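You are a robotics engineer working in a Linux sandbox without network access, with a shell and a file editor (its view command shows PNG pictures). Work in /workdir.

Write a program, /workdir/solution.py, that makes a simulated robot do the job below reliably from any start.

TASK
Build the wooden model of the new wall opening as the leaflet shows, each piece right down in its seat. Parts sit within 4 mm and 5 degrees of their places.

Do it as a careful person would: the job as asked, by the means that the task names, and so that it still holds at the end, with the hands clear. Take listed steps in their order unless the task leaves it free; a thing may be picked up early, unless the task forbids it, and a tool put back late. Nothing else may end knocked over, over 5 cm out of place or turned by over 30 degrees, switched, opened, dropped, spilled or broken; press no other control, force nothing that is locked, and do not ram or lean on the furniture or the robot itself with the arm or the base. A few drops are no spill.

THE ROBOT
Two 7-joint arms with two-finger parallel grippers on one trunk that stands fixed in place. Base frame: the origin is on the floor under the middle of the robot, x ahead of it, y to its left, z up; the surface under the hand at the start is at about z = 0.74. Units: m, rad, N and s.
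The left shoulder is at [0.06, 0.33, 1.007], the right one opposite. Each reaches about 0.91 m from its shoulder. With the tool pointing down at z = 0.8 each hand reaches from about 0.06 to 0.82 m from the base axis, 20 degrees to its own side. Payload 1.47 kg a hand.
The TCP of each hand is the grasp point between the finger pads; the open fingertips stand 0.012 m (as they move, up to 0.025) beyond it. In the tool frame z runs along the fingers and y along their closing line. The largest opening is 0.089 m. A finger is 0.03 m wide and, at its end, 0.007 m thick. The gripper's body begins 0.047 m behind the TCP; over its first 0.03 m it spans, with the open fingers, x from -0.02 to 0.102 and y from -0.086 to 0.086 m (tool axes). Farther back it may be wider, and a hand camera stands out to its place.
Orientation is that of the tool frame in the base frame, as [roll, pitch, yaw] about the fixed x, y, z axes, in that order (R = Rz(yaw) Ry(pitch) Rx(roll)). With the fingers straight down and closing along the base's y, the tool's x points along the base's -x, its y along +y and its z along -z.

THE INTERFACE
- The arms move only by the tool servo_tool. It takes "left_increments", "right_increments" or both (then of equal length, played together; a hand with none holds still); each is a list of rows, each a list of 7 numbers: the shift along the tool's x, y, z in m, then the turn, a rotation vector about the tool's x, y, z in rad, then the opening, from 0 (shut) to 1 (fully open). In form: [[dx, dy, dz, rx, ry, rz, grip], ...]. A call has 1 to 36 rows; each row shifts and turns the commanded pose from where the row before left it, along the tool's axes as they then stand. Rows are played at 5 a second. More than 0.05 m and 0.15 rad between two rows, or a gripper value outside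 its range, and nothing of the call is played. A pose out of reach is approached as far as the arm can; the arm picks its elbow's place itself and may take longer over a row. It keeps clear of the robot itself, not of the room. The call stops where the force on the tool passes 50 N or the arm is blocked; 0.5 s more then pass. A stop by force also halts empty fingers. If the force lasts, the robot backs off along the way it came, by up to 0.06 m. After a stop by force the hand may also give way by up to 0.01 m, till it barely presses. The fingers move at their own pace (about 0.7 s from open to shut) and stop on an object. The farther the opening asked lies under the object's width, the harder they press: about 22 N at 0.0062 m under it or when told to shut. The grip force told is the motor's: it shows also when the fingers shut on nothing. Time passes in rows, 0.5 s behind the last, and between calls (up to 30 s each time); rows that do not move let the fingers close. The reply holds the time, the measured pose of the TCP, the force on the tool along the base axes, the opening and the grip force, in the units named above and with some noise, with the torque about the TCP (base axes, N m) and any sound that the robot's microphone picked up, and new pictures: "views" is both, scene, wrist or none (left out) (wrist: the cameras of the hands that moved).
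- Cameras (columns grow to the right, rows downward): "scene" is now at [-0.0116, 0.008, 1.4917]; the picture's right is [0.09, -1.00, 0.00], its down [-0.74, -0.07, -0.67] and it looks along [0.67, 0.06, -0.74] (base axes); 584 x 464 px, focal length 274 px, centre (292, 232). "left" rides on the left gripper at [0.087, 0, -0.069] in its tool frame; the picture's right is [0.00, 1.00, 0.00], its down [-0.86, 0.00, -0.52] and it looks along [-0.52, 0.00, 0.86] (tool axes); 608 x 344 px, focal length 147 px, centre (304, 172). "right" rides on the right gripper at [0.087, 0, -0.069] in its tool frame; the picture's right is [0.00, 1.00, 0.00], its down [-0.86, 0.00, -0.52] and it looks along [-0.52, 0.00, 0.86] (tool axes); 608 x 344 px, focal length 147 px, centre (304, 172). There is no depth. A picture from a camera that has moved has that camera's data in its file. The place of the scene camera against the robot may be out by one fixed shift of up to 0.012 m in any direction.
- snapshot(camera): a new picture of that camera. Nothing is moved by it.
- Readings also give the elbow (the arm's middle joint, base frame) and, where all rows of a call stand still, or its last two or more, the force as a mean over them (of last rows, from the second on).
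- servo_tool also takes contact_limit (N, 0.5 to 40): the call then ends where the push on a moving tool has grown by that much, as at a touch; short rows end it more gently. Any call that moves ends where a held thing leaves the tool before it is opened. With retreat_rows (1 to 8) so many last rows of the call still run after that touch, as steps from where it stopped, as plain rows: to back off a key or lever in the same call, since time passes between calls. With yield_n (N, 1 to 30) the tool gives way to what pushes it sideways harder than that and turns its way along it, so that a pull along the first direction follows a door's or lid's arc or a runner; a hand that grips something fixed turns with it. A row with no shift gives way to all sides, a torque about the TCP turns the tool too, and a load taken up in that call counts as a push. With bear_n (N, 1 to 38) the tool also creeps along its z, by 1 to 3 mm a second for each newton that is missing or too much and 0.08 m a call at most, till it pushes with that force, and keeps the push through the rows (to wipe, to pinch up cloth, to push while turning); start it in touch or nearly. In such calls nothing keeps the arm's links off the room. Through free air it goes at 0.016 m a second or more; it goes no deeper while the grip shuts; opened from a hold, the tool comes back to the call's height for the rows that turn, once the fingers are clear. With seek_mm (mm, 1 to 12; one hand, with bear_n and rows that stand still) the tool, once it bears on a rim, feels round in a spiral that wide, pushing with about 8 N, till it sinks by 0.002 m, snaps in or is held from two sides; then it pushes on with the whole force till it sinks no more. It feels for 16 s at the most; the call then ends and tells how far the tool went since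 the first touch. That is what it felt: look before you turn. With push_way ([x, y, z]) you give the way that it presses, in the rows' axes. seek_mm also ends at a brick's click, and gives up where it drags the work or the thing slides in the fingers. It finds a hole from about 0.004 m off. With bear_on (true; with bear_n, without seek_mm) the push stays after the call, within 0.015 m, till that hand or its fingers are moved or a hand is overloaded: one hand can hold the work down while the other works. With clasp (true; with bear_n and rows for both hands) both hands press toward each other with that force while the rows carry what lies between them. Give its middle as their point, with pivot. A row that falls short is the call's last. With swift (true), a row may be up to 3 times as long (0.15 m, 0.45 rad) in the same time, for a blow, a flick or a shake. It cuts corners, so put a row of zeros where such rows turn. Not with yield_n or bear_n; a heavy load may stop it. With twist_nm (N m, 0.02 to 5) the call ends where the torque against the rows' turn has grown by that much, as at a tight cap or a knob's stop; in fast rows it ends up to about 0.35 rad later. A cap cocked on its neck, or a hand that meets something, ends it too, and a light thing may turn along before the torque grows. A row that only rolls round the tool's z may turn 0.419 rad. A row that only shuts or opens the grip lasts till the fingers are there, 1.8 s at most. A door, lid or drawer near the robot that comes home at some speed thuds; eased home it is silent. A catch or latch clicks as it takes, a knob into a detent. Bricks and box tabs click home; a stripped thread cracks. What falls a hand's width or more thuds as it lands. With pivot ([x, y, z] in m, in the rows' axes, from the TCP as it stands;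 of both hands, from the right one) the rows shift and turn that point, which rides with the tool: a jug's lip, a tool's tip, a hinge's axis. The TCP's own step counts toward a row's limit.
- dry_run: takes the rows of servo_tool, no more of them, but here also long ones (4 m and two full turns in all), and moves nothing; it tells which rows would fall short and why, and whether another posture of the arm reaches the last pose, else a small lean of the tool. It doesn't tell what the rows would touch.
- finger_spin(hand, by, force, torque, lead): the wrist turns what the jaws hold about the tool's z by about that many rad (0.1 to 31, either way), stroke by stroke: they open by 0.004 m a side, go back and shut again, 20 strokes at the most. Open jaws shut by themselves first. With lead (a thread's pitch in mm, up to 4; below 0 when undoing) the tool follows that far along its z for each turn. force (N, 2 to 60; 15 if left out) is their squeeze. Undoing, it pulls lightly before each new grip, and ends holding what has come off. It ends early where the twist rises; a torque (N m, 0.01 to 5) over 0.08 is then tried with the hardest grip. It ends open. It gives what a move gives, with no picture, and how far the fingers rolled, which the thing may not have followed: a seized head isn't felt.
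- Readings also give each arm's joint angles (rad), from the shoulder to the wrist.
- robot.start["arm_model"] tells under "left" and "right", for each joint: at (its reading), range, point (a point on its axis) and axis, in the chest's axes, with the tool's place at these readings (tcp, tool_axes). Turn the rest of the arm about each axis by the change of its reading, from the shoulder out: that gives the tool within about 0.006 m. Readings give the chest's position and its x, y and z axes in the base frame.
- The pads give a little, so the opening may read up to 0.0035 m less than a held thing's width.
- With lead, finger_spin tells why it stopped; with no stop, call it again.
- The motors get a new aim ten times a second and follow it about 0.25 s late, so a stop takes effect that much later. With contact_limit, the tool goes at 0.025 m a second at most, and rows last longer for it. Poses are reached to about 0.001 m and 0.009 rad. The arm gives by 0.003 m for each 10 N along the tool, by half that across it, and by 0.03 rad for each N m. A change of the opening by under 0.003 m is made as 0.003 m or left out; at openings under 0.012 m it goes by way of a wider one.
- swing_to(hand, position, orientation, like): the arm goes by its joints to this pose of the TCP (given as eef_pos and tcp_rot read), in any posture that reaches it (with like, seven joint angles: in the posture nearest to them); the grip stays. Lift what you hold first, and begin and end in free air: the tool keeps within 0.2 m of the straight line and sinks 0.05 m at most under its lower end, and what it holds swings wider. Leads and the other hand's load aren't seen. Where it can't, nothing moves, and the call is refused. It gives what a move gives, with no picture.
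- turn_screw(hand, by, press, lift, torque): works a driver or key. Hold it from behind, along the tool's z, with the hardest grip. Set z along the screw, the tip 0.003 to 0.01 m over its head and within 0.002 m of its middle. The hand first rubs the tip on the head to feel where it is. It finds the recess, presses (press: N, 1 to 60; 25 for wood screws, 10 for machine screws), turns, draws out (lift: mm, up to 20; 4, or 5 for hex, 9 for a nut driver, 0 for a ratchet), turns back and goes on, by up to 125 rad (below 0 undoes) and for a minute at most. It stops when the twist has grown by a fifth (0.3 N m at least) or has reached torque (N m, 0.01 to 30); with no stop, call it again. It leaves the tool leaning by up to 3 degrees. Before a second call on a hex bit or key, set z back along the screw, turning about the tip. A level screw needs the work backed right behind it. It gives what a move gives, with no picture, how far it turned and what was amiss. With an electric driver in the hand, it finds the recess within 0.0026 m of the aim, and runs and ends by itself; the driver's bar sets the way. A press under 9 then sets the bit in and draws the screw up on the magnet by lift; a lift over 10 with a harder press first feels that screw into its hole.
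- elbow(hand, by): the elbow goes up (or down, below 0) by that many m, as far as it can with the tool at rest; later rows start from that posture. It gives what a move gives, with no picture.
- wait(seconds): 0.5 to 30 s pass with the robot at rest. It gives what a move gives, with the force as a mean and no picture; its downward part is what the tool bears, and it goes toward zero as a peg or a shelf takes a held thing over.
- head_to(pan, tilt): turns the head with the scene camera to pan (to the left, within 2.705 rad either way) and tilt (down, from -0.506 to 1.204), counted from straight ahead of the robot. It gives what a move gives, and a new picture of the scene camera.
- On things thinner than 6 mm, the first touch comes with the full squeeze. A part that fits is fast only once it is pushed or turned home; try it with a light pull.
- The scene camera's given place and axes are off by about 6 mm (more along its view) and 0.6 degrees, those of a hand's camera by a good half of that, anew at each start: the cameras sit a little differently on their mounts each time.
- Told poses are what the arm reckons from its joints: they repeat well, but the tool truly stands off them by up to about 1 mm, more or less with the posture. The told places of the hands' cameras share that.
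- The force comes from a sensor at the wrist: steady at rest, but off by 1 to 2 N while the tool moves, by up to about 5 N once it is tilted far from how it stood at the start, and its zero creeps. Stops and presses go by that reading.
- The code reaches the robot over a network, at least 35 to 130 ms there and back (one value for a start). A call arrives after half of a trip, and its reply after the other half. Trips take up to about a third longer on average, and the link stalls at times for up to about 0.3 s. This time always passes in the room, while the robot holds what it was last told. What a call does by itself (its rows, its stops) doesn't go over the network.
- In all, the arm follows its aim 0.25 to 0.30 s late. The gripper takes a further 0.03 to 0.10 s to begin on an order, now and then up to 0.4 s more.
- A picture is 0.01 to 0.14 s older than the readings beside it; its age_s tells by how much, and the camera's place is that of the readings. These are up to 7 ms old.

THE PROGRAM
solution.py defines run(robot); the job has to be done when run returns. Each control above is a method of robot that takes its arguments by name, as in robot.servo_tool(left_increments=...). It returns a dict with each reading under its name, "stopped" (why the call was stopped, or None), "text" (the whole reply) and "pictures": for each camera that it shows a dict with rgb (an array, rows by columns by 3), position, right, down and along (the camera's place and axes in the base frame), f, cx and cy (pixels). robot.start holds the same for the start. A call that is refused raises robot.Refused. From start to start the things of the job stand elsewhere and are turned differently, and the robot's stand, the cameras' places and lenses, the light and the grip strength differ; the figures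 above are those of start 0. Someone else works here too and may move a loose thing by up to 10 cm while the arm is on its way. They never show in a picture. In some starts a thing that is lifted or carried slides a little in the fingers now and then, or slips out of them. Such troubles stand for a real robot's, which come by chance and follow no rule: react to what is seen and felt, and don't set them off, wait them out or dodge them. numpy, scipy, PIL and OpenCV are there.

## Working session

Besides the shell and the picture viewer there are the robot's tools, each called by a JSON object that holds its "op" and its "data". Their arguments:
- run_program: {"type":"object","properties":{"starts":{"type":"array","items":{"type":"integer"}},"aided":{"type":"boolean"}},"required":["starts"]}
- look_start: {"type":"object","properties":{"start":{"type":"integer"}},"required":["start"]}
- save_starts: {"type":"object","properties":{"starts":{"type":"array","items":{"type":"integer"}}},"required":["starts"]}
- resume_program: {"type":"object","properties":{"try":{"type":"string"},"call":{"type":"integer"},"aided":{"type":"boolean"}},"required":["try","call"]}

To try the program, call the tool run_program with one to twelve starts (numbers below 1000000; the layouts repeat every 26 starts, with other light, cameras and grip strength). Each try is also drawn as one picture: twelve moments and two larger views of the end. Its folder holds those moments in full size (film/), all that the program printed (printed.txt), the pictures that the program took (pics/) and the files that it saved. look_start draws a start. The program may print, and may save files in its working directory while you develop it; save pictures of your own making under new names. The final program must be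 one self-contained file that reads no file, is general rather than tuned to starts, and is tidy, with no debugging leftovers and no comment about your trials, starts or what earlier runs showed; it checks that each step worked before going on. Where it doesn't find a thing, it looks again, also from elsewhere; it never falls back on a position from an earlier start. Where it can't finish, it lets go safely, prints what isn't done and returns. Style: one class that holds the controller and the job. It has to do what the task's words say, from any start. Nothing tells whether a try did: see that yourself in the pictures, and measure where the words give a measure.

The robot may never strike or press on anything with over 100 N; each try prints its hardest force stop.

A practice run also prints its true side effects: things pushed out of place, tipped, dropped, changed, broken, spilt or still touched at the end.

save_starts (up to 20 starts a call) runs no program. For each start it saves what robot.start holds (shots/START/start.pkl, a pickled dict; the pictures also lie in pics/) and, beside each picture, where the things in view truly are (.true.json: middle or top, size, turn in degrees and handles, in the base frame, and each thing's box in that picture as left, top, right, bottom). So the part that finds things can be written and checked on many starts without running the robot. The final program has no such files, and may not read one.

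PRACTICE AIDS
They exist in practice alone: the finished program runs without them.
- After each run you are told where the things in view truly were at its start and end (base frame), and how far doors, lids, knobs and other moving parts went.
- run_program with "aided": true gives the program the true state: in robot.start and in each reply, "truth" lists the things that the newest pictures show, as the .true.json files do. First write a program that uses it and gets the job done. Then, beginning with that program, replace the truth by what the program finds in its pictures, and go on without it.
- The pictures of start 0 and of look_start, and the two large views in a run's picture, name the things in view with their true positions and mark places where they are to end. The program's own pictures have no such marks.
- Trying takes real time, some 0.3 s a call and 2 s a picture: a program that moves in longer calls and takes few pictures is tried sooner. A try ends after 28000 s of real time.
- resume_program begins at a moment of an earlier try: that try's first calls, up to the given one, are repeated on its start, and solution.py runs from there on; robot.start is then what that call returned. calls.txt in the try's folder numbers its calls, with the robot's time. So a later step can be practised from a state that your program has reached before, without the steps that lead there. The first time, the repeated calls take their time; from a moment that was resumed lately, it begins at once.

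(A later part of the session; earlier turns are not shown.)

```bash
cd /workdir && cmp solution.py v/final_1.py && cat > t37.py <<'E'
import numpy as np,math
from scipy.optimize import minimize_scalar
# kind x y z yaw (mm, deg) copied from the "truly, at the end" lists
D={
105:"b 702 -66 859 -88;l 654 -156 849 -88;l 655 -213 849 -89;l 649 21 849 -88;l 648 78 849 -88;j 650 7 814 -88;j 654 -143 814 -88;s 653 -116 927 -88;h 651 -68 898 92;p 651 -67 962 -89;o 710 -201 975 92;o 705 -93 975 91;o 703 15 975 -89;o 705 -39 975 91;o 708 -147 975 91;o 702 69 975 91",
107:"b 390 -103 859 84;l 424 -253 849 -96;l 457 35 849 -96;l 431 -197 849 -96;l 450 -21 849 -96;j 449 -34 814 84;j 432 -184 814 -96;s 435 -158 927 -96;s 446 -62 927 -96;s 440 -110 927 -96;h 440 -110 898 84;p 441 -109 961 84;o 403 31 975 -96;o 389 -76 975 -97;o 397 -23 975 84;o 377 -183 975 -96",
108:"b 465 -97 859 37;l 566 -85 849 -143;l 379 -225 849 -143;l 425 -191 849 -143;l 611 -51 849 -143;j 555 -92 814 37;j 435 -182 814 37;s 534 -110 927 -143;s 457 -167 927 -143;s 496 -138 927 -143;h 496 -138 898 37;p 496 -138 961 37;o 398 -143 975 37;o 571 -13 975 37;o 442 -111 975 -143;o 355 -175 975 -143",
109:"b 423 -5 859 -92;l 379 142 849 -93;l 367 -148 849 -92;l 377 85 849 -92;l 369 -91 849 -92;j 376 72 814 -93;j 370 -77 814 -93;h 373 -4 898 88;p 373 -3 961 -93;o 421 -140 975 -92;o 431 75 975 88;o 433 130 975 -92;o 424 -86 975 88;o 428 22 975 -92;o 426 -32 975 -92",
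112:"b 422 -70 859 -90;l 372 74 849 -90;l 371 -215 849 -90;l 372 18 849 -90;l 371 -158 849 -90;j 372 5 814 -90;j 371 -145 814 -90;s 372 -71 927 -90;s 372 -23 927 -90;h 372 -71 898 -90;p 372 -72 961 -90;o 425 -206 975 -89;o 426 -98 975 91;o 425 -152 975 91;o 426 -44 975 91;o 426 10 975 91",
114:"b 393 1 859 84;l 454 83 849 -96;l 460 139 849 -96;l 434 -93 849 -96;l 427 -149 849 -96;j 435 -79 814 84;j 451 70 814 83;s 450 43 927 -97;h 445 -4 898 84;p 445 -5 962 83;o 407 135 975 -97;o 393 28 975 83;o 401 81 975 83;o 387 -26 975 -97;o 377 -133 975 83;o 382 -80 975 83",
120:"b 616 46 859 -90;l 566 -99 849 -90;l 565 191 849 -90;l 566 -43 849 -90;l 565 133 849 -90;j 565 121 814 -90;j 566 -29 814 -90;s 566 -4 927 -89;h 566 44 898 90;p 566 46 961 -90;o 618 181 975 -90;o 620 19 975 90;o 621 -89 975 -90;o 620 -36 975 90;o 619 73 975 -90;o 620 127 975 -90",
122:"b 352 -10 859 -86;l 292 132 849 -86;l 311 -158 849 -86;l 295 75 849 -86;l 307 -101 849 -86;j 297 62 814 -86;j 306 -88 814 -86;h 301 -13 898 -86;p 301 -12 961 -86;o 354 18 975 -86;o 365 -143 975 -86;o 357 -36 975 94;o 350 72 975 94;o 346 126 975 -86;o 360 -90 975 -86",
125:"b 741 -140 859 -88;l 695 -286 849 -88;l 693 -229 849 -88;l 687 4 849 -88;l 689 -53 849 -88;j 693 -216 814 -88;j 689 -66 814 -88;h 691 -140 898 -88;p 691 -141 961 -88;o 744 -113 975 -88;o 742 -58 975 -89;o 745 -166 975 91;o 748 -221 975 -88;o 748 -275 975 91;o 740 -5 975 -89",
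127:"b 638 -66 859 -35;l 729 -189 849 -35;l 683 -157 849 -35;l 490 -25 849 -35;l 537 -57 849 -34;j 671 -149 814 -35;j 547 -64 814 -35;s 571 -80 927 -35;s 650 -134 927 -34;s 611 -107 927 -35;h 611 -107 898 -34;p 610 -107 961 -35;o 529 13 975 -34;o 618 -48 975 -34;o 574 -16 975 -34;o 663 -78 975 -34",
128:"b 474 36 859 -179;l 385 84 849 1;l 328 83 849 1;l 562 87 849 1;l 618 89 849 1;j 548 88 814 -179;s 427 85 927 1;s 522 86 927 1;s 474 85 927 1;h 474 86 898 -179;p 473 86 962 -179;o 501 33 975 1;o 339 29 975 1;o 555 33 975 -179;o 609 35 975 -179;o 447 32 975 1",
129:"b 350 1 859 -93;l 292 -142 849 -93;l 309 148 849 87;l 296 -85 849 -93;l 306 91 849 -93;j 296 -71 814 -93;j 304 79 814 -93;s 298 -45 927 -93;s 304 50 927 -93;h 301 3 898 -93;p 300 1 962 -93;o 362 134 975 88;o 347 -135 975 -92;o 356 26 975 -92;o 353 -28 975 -92;o 350 -82 975 -92"}
S={'l':[(x,-50,849) for x in(-145,-88,88,145)],'j':[(x,-50,814) for x in(-75,75)],'s':[(x,-50,927.5) for x in(-48,0,48)],'h':[(0,-50,898)],'p':[(0,-50,961.5)],'o':[(x,4,975) for x in(-135,-81,-27,27,81,135)]}
for n,t in D.items():
    P=[(w[0],*map(int,w[1:])) for w in map(str.split,t.split(';'))];b=P[0]
    def err(yaw):
        c,s=math.cos(math.radians(yaw)),math.sin(math.radians(yaw));E=[]
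        for k,x,y,z,a in P[1:]:
            q=np.array([c*(x-b[1])+s*(y-b[2]),-s*(x-b[1])+c*(y-b[2]),z]);E.append(min((np.linalg.norm(q-u),k,u[0]) for u in S[k]))
        return E
    yaw=minimize_scalar(lambda a:sum(e[0]**2 for e in err(a) if e[1] in 'lj'),bounds=(b[4]-.5,b[4]+.5),method='bounded').x;E=err(yaw)
    da=max(abs((a-b[4]+(180 if k=='p' else 90))%(360 if k=='p' else 180)-(180 if k=='p' else 90)) for k,x,y,z,a in P[1:])
    print(n,'worst %.1f mm (%s)'%max(E)[:2],'turn',da,'deg; not listed:',[(k,u[0]) for k in S for u in S[k] if (k,u[0]) not in [e[1:] for e in E]])
E
python t37.py; ls runs/026_start114/film runs/026_start114/pics | tail -30 | head -40; python -c "
from PIL import Image;print(Image.open('runs/026_start114/film.png').size)"; cat runs/026_start114/printed.txt; ls runs/026_start114/film
```

```text
105 worst 1.7 mm (o) turn 1 deg; not listed: [('s', -48), ('s', 0)]
107 worst 2.0 mm (o) turn 1 deg; not listed: [('o', -135), ('o', -27)]
108 worst 1.9 mm (s) turn 0 deg; not listed: [('o', 27), ('o', 81)]
109 worst 1.1 mm (h) turn 1 deg; not listed: [('s', -48), ('s', 0), ('s', 48)]
112 worst 2.2 mm (p) turn 1 deg; not listed: [('s', 48), ('o', -135)]
114 worst 3.2 mm (o) turn 1 deg; not listed: [('s', -48), ('s', 0)]
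120 worst 1.8 mm (s) turn 1 deg; not listed: [('s', -48), ('s', 0)]
122 worst 1.7 mm (p) turn 0 deg; not listed: [('s', -48), ('s', 0), ('s', 48)]
125 worst 1.5 mm (o) turn 1 deg; not listed: [('s', -48), ('s', 0), ('s', 48)]
127 worst 1.4 mm (s) turn 1 deg; not listed: [('o', 81), ('o', 135)]
128 worst 2.0 mm (s) turn 0 deg; not listed: [('j', 75), ('o', 81)]
129 worst 2.8 mm (p) turn 1 deg; not listed: [('s', 0), ('o', -81)]
687_left.json
687_left.png
689_left.json
689_left.png
691_left.json
691_left.png
693_left.json
693_left.png
695_left.json
695_left.png
697_left.json
697_left.png
699_left.json
699_left.png
701_left.json
701_left.png
703_left.json
703_left.png
708_left.json
708_left.png
730_left.json
730_left.png
732_left.json
732_left.png
735_left.json
735_left.png
737_left.json
737_left.png
740_right.json
740_right.png
(1280, 1000)
Trouble: the header is not down in its seat.
Trouble: the header is not down in its seat.
Trouble: the joist is not down in its seat.
Trouble: the joist is not down in its seat.
The model is built.
00_0s.png
01_39s.png
02_110s.png
03_168s.png
04_236s.png
05_335s.png
06_525s.png
07_730s.png
08_960s.png
09_1123s.png
10_1313s.png
11_1474s.png
```

View /workdir/runs/026_start114/film.png

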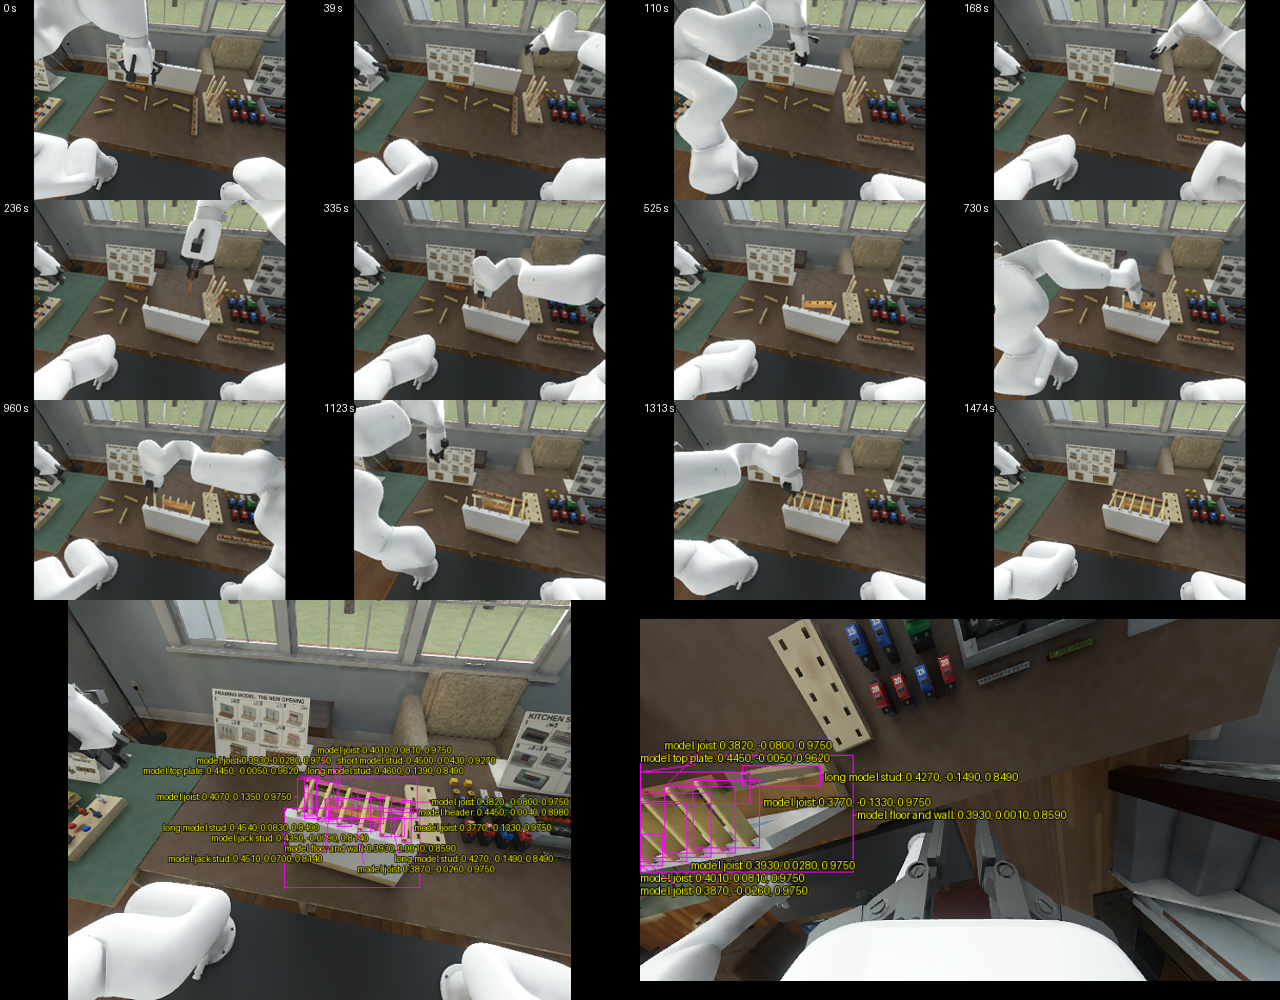

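```bash
cd /workdir; cmp solution.py v/final_1.py && echo same; ls runs | tail -20; ls runs/026_start114/film; ls runs/026_start114/pics | tail; wc solution.py
```

```text
same
025_start61
025_start64
025_start65
025_start66
025_start67
025_start69
025_start71
025_start72
026_start105
026_start107
026_start108
026_start109
026_start112
026_start114
026_start120
026_start122
026_start125
026_start127
026_start128
026_start129
00_0s.png
01_39s.png
02_110s.png
03_168s.png
04_236s.png
05_335s.png
06_525s.png
07_730s.png
08_960s.png
09_1123s.png
10_1313s.png
11_1474s.png
730_left.json
730_left.png
732_left.json
732_left.png
735_left.json
735_left.png
737_left.json
737_left.png
740_right.json
740_right.png
  1903  12405 103515 solution.py
```

```bash
cd /workdir; cat > t38.py <<'E'
import glob
from PIL import Image, ImageDraw
runs=sorted(glob.glob('runs/026_start*'))
for k in range(3):
    ims=[]
    for r in runs[4*k:4*k+4]:
        im=Image.open(sorted(glob.glob(r+'/film/11_*.png'))[0]).convert('RGB')
        print(r, im.size)
        im=im.resize((im.width*3//2, im.height*3//2), Image.LANCZOS)
        ImageDraw.Draw(im).text((5,5), r, fill=(255,0,0))
        ims.append(im)
    w,h=ims[0].size
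    S=Image.new('RGB',(2*w,2*h))
    for i,im in enumerate(ims): S.paste(im,((i%2)*w,(i//2)*h))
    S.save(f'/tmp/end_{k}.png')
E
python3 t38.py; ls runs/026_start105; cat t37.py | head -60
```

```text
runs/026_start105 (640, 400)
runs/026_start107 (640, 400)
runs/026_start108 (640, 400)
runs/026_start109 (640, 400)
runs/026_start112 (640, 400)
runs/026_start114 (640, 400)
runs/026_start120 (640, 400)
runs/026_start122 (640, 400)
runs/026_start125 (640, 400)
runs/026_start127 (640, 400)
runs/026_start128 (640, 400)
runs/026_start129 (640, 400)
calls.txt
film
film.png
pics
printed.txt
solution.py
import numpy as np,math
from scipy.optimize import minimize_scalar
# kind x y z yaw (mm, deg) copied from the "truly, at the end" lists
D={
105:"b 702 -66 859 -88;l 654 -156 849 -88;l 655 -213 849 -89;l 649 21 849 -88;l 648 78 849 -88;j 650 7 814 -88;j 654 -143 814 -88;s 653 -116 927 -88;h 651 -68 898 92;p 651 -67 962 -89;o 710 -201 975 92;o 705 -93 975 91;o 703 15 975 -89;o 705 -39 975 91;o 708 -147 975 91;o 702 69 975 91",
107:"b 390 -103 859 84;l 424 -253 849 -96;l 457 35 849 -96;l 431 -197 849 -96;l 450 -21 849 -96;j 449 -34 814 84;j 432 -184 814 -96;s 435 -158 927 -96;s 446 -62 927 -96;s 440 -110 927 -96;h 440 -110 898 84;p 441 -109 961 84;o 403 31 975 -96;o 389 -76 975 -97;o 397 -23 975 84;o 377 -183 975 -96",
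108:"b 465 -97 859 37;l 566 -85 849 -143;l 379 -225 849 -143;l 425 -191 849 -143;l 611 -51 849 -143;j 555 -92 814 37;j 435 -182 814 37;s 534 -110 927 -143;s 457 -167 927 -143;s 496 -138 927 -143;h 496 -138 898 37;p 496 -138 961 37;o 398 -143 975 37;o 571 -13 975 37;o 442 -111 975 -143;o 355 -175 975 -143",
109:"b 423 -5 859 -92;l 379 142 849 -93;l 367 -148 849 -92;l 377 85 849 -92;l 369 -91 849 -92;j 376 72 814 -93;j 370 -77 814 -93;h 373 -4 898 88;p 373 -3 961 -93;o 421 -140 975 -92;o 431 75 975 88;o 433 130 975 -92;o 424 -86 975 88;o 428 22 975 -92;o 426 -32 975 -92",
112:"b 422 -70 859 -90;l 372 74 849 -90;l 371 -215 849 -90;l 372 18 849 -90;l 371 -158 849 -90;j 372 5 814 -90;j 371 -145 814 -90;s 372 -71 927 -90;s 372 -23 927 -90;h 372 -71 898 -90;p 372 -72 961 -90;o 425 -206 975 -89;o 426 -98 975 91;o 425 -152 975 91;o 426 -44 975 91;o 426 10 975 91",
114:"b 393 1 859 84;l 454 83 849 -96;l 460 139 849 -96;l 434 -93 849 -96;l 427 -149 849 -96;j 435 -79 814 84;j 451 70 814 83;s 450 43 927 -97;h 445 -4 898 84;p 445 -5 962 83;o 407 135 975 -97;o 393 28 975 83;o 401 81 975 83;o 387 -26 975 -97;o 377 -133 975 83;o 382 -80 975 83",
120:"b 616 46 859 -90;l 566 -99 849 -90;l 565 191 849 -90;l 566 -43 849 -90;l 565 133 849 -90;j 565 121 814 -90;j 566 -29 814 -90;s 566 -4 927 -89;h 566 44 898 90;p 566 46 961 -90;o 618 181 975 -90;o 620 19 975 90;o 621 -89 975 -90;o 620 -36 975 90;o 619 73 975 -90;o 620 127 975 -90",
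122:"b 352 -10 859 -86;l 292 132 849 -86;l 311 -158 849 -86;l 295 75 849 -86;l 307 -101 849 -86;j 297 62 814 -86;j 306 -88 814 -86;h 301 -13 898 -86;p 301 -12 961 -86;o 354 18 975 -86;o 365 -143 975 -86;o 357 -36 975 94;o 350 72 975 94;o 346 126 975 -86;o 360 -90 975 -86",
125:"b 741 -140 859 -88;l 695 -286 849 -88;l 693 -229 849 -88;l 687 4 849 -88;l 689 -53 849 -88;j 693 -216 814 -88;j 689 -66 814 -88;h 691 -140 898 -88;p 691 -141 961 -88;o 744 -113 975 -88;o 742 -58 975 -89;o 745 -166 975 91;o 748 -221 975 -88;o 748 -275 975 91;o 740 -5 975 -89",
127:"b 638 -66 859 -35;l 729 -189 849 -35;l 683 -157 849 -35;l 490 -25 849 -35;l 537 -57 849 -34;j 671 -149 814 -35;j 547 -64 814 -35;s 571 -80 927 -35;s 650 -134 927 -34;s 611 -107 927 -35;h 611 -107 898 -34;p 610 -107 961 -35;o 529 13 975 -34;o 618 -48 975 -34;o 574 -16 975 -34;o 663 -78 975 -34",
128:"b 474 36 859 -179;l 385 84 849 1;l 328 83 849 1;l 562 87 849 1;l 618 89 849 1;j 548 88 814 -179;s 427 85 927 1;s 522 86 927 1;s 474 85 927 1;h 474 86 898 -179;p 473 86 962 -179;o 501 33 975 1;o 339 29 975 1;o 555 33 975 -179;o 609 35 975 -179;o 447 32 975 1",
129:"b 350 1 859 -93;l 292 -142 849 -93;l 309 148 849 87;l 296 -85 849 -93;l 306 91 849 -93;j 296 -71 814 -93;j 304 79 814 -93;s 298 -45 927 -93;s 304 50 927 -93;h 301 3 898 -93;p 300 1 962 -93;o 362 134 975 88;o 347 -135 975 -92;o 356 26 975 -92;o 353 -28 975 -92;o 350 -82 975 -92"}
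S={'l':[(x,-50,849) for x in(-145,-88,88,145)],'j':[(x,-50,814) for x in(-75,75)],'s':[(x,-50,927.5) for x in(-48,0,48)],'h':[(0,-50,898)],'p':[(0,-50,961.5)],'o':[(x,4,975) for x in(-135,-81,-27,27,81,135)]}
for n,t in D.items():
    P=[(w[0],*map(int,w[1:])) for w in map(str.split,t.split(';'))];b=P[0]
    def err(yaw):
        c,s=math.cos(math.radians(yaw)),math.sin(math.radians(yaw));E=[]
        for k,x,y,z,a in P[1:]:
            q=np.array([c*(x-b[1])+s*(y-b[2]),-s*(x-b[1])+c*(y-b[2]),z]);E.append(min((np.linalg.norm(q-u),k,u[0]) for u in S[k]))
        return E
    yaw=minimize_scalar(lambda a:sum(e[0]**2 for e in err(a) if e[1] in 'lj'),bounds=(b[4]-.5,b[4]+.5),method='bounded').x;E=err(yaw)
    da=max(abs((a-b[4]+(180 if k=='p' else 90))%(360 if k=='p' else 180)-(180 if k=='p' else 90)) for k,x,y,z,a in P[1:])
    print(n,'worst %.1f mm (%s)'%max(E)[:2],'turn',da,'deg; not listed:',[(k,u[0]) for k in S for u in S[k] if (k,u[0]) not in [e[1:] for e in E]])
```

View /tmp/end_0.png

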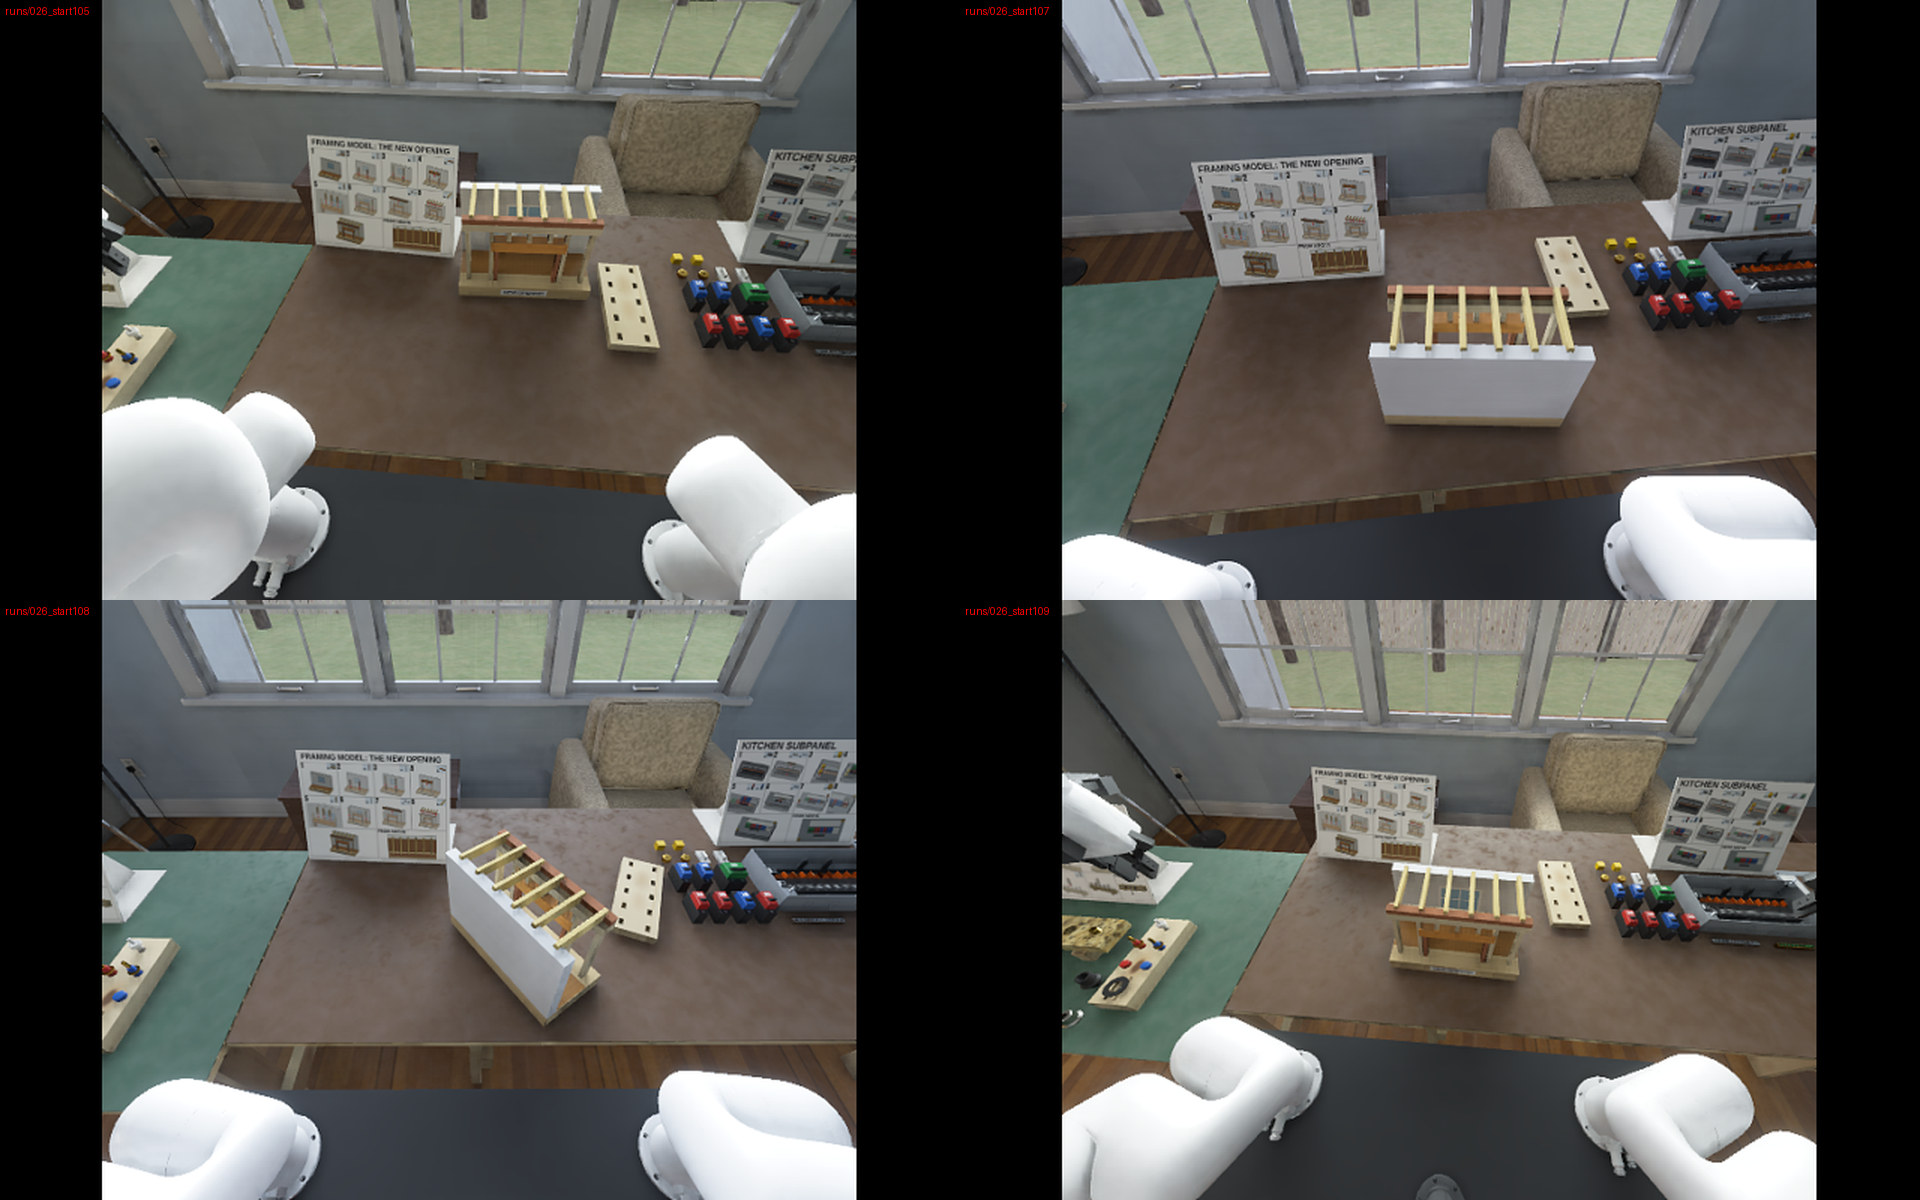

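View /tmp/end_1.png

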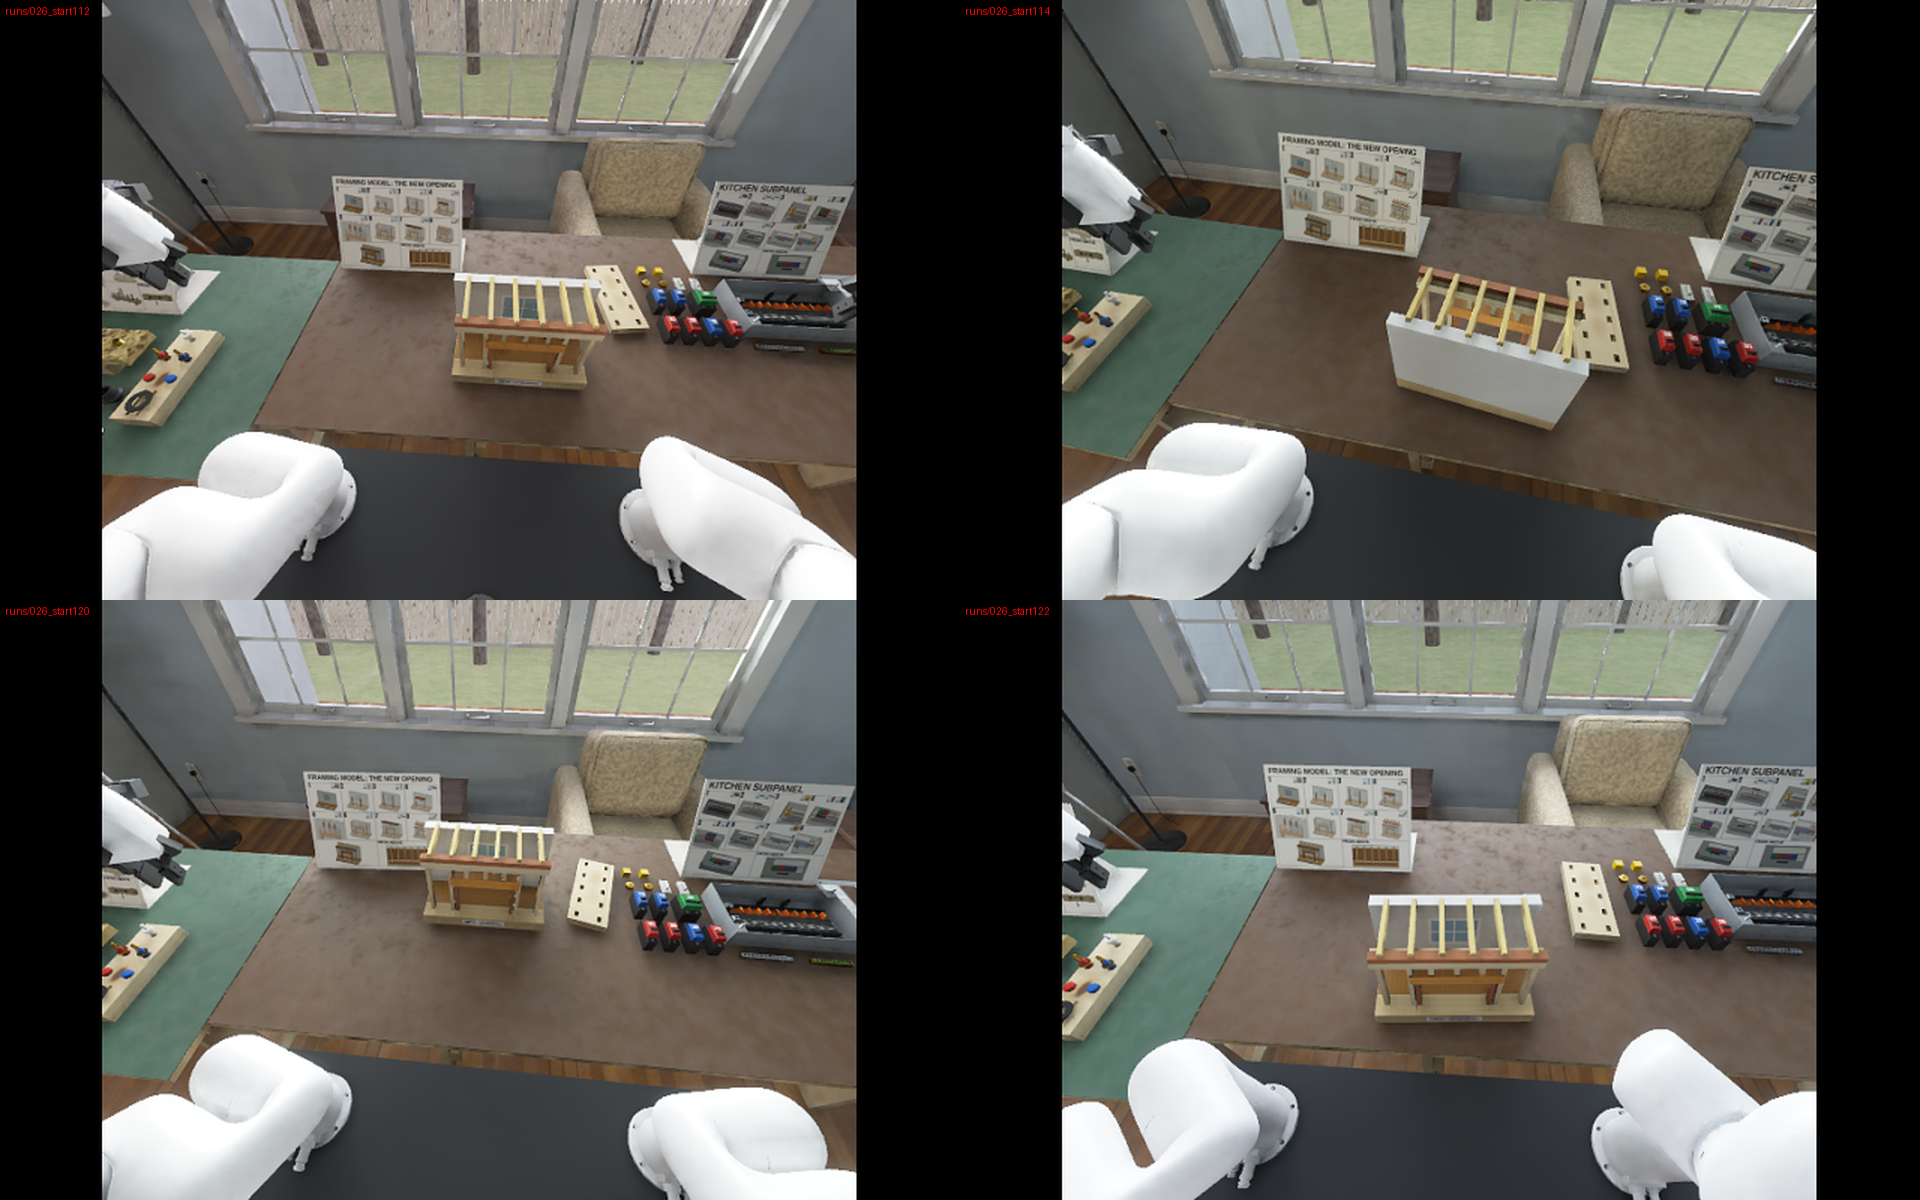

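View /tmp/end_2.png

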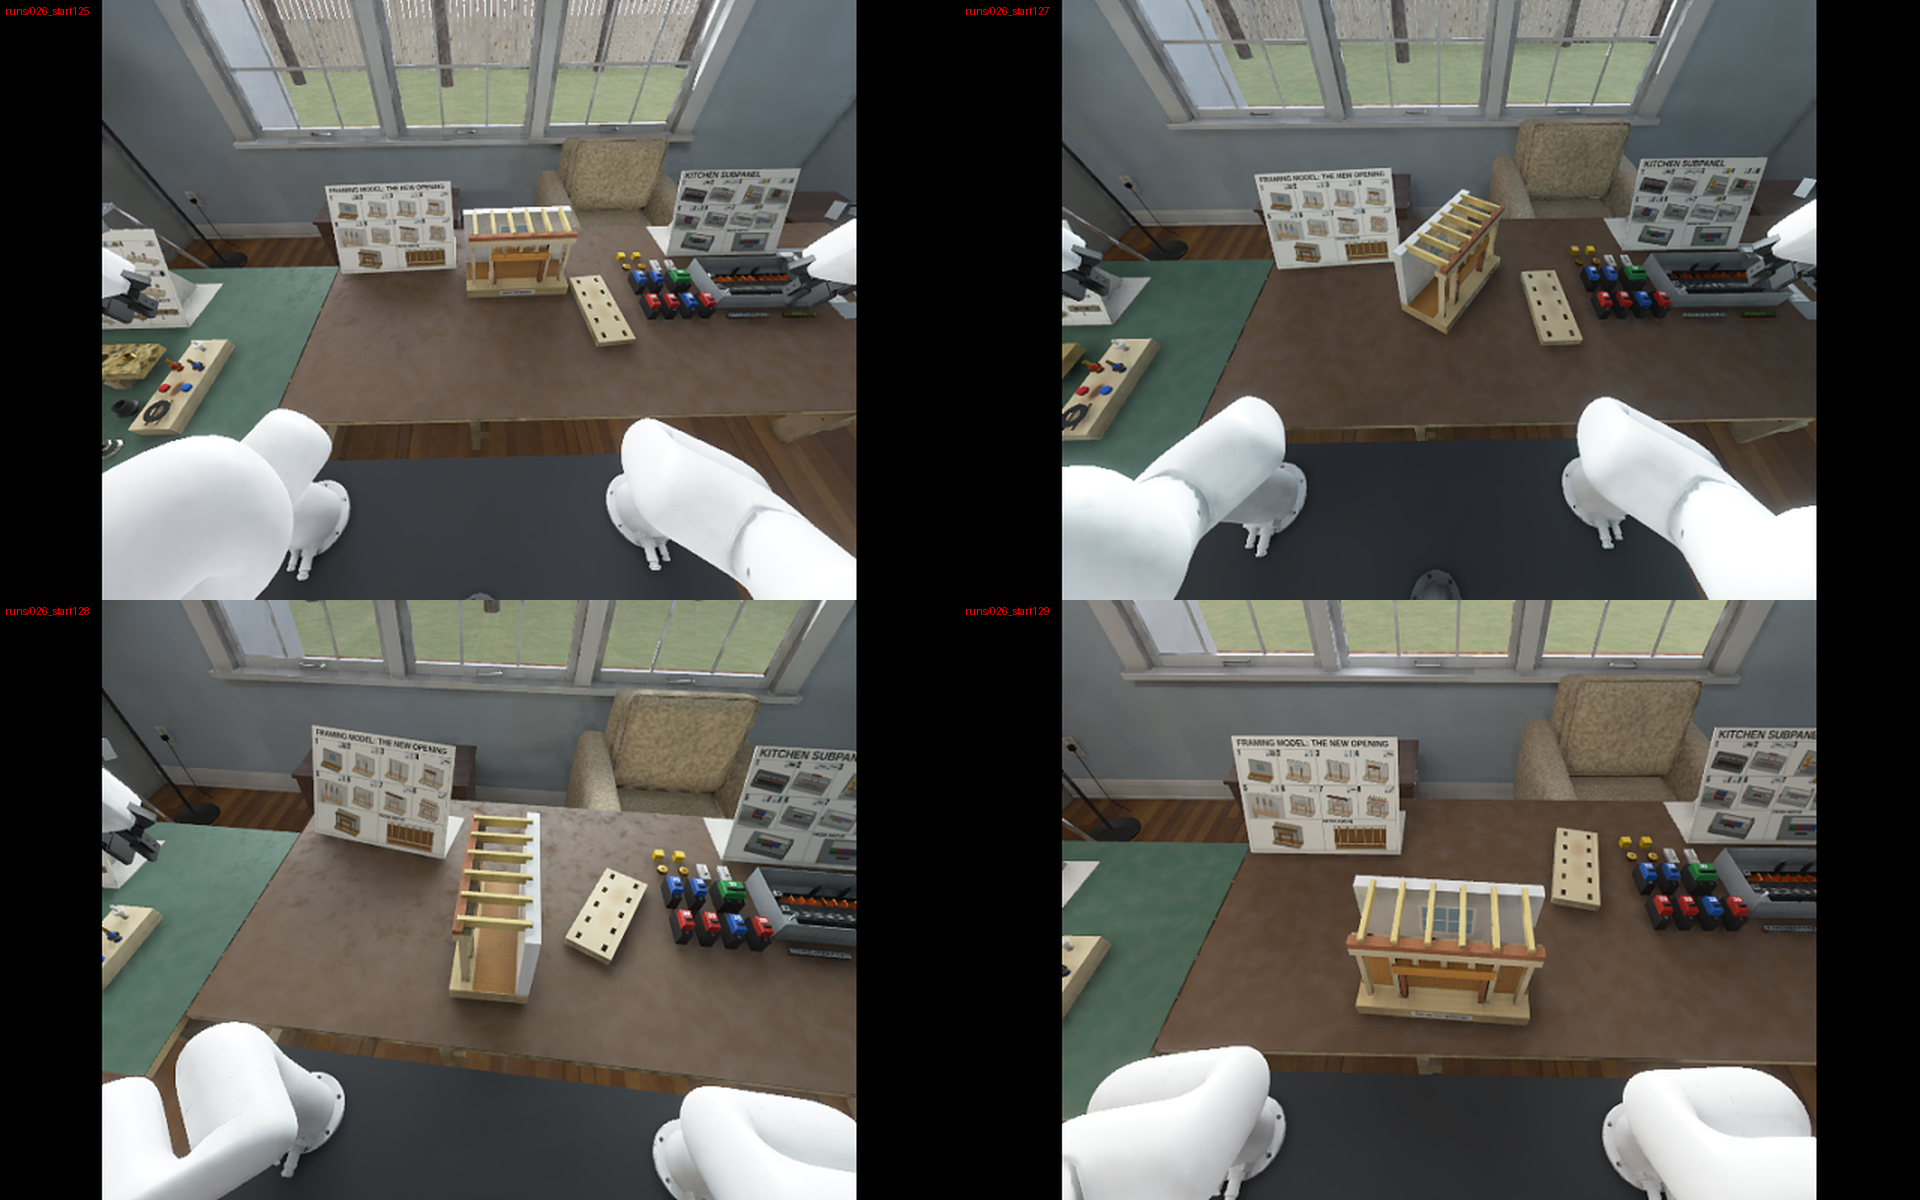

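```bash
cd /workdir; python3 t37.py; for r in runs/026_start*; do echo "== $r"; cat $r/printed.txt | cut -c1-200; done; cat runs/026_start105/pics/$(ls runs/026_start105/pics | grep json | tail -1)
```

```text
105 worst 1.7 mm (o) turn 1 deg; not listed: [('s', -48), ('s', 0)]
107 worst 2.0 mm (o) turn 1 deg; not listed: [('o', -135), ('o', -27)]
108 worst 1.9 mm (s) turn 0 deg; not listed: [('o', 27), ('o', 81)]
109 worst 1.1 mm (h) turn 1 deg; not listed: [('s', -48), ('s', 0), ('s', 48)]
112 worst 2.2 mm (p) turn 1 deg; not listed: [('s', 48), ('o', -135)]
114 worst 3.2 mm (o) turn 1 deg; not listed: [('s', -48), ('s', 0)]
120 worst 1.8 mm (s) turn 1 deg; not listed: [('s', -48), ('s', 0)]
122 worst 1.7 mm (p) turn 0 deg; not listed: [('s', -48), ('s', 0), ('s', 48)]
125 worst 1.5 mm (o) turn 1 deg; not listed: [('s', -48), ('s', 0), ('s', 48)]
127 worst 1.4 mm (s) turn 1 deg; not listed: [('o', 81), ('o', 135)]
128 worst 2.0 mm (s) turn 0 deg; not listed: [('j', 75), ('o', 81)]
129 worst 2.8 mm (p) turn 1 deg; not listed: [('s', 0), ('o', -81)]
== runs/026_start105
The model is built.
== runs/026_start107
Trouble: the joist slipped out of the left hand.
The model is built.
== runs/026_start108
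The model is built.
== runs/026_start109
The model is built.
== runs/026_start112
The model is built.
== runs/026_start114
Trouble: the header is not down in its seat.
Trouble: the header is not down in its seat.
Trouble: the joist is not down in its seat.
Trouble: the joist is not down in its seat.
The model is built.
== runs/026_start120
The model is built.
== runs/026_start122
The model is built.
== runs/026_start125
Trouble: the joist is not down in its seat.
The model is built.
== runs/026_start127
The model is built.
== runs/026_start128
The model is built.
== runs/026_start129
Trouble: the joist is not down in its seat.
The model is built.
{"position": [0.7009, -0.2088, 1.175], "right": [0.1755, -0.9845, 0.0011], "down": [-0.9845, -0.1756, -0.0037], "along": [0.0038, -0.0004, -1.0], "f": 146.8, "cx": 304.0, "cy": 172.0, "age_s": 0.1}
```

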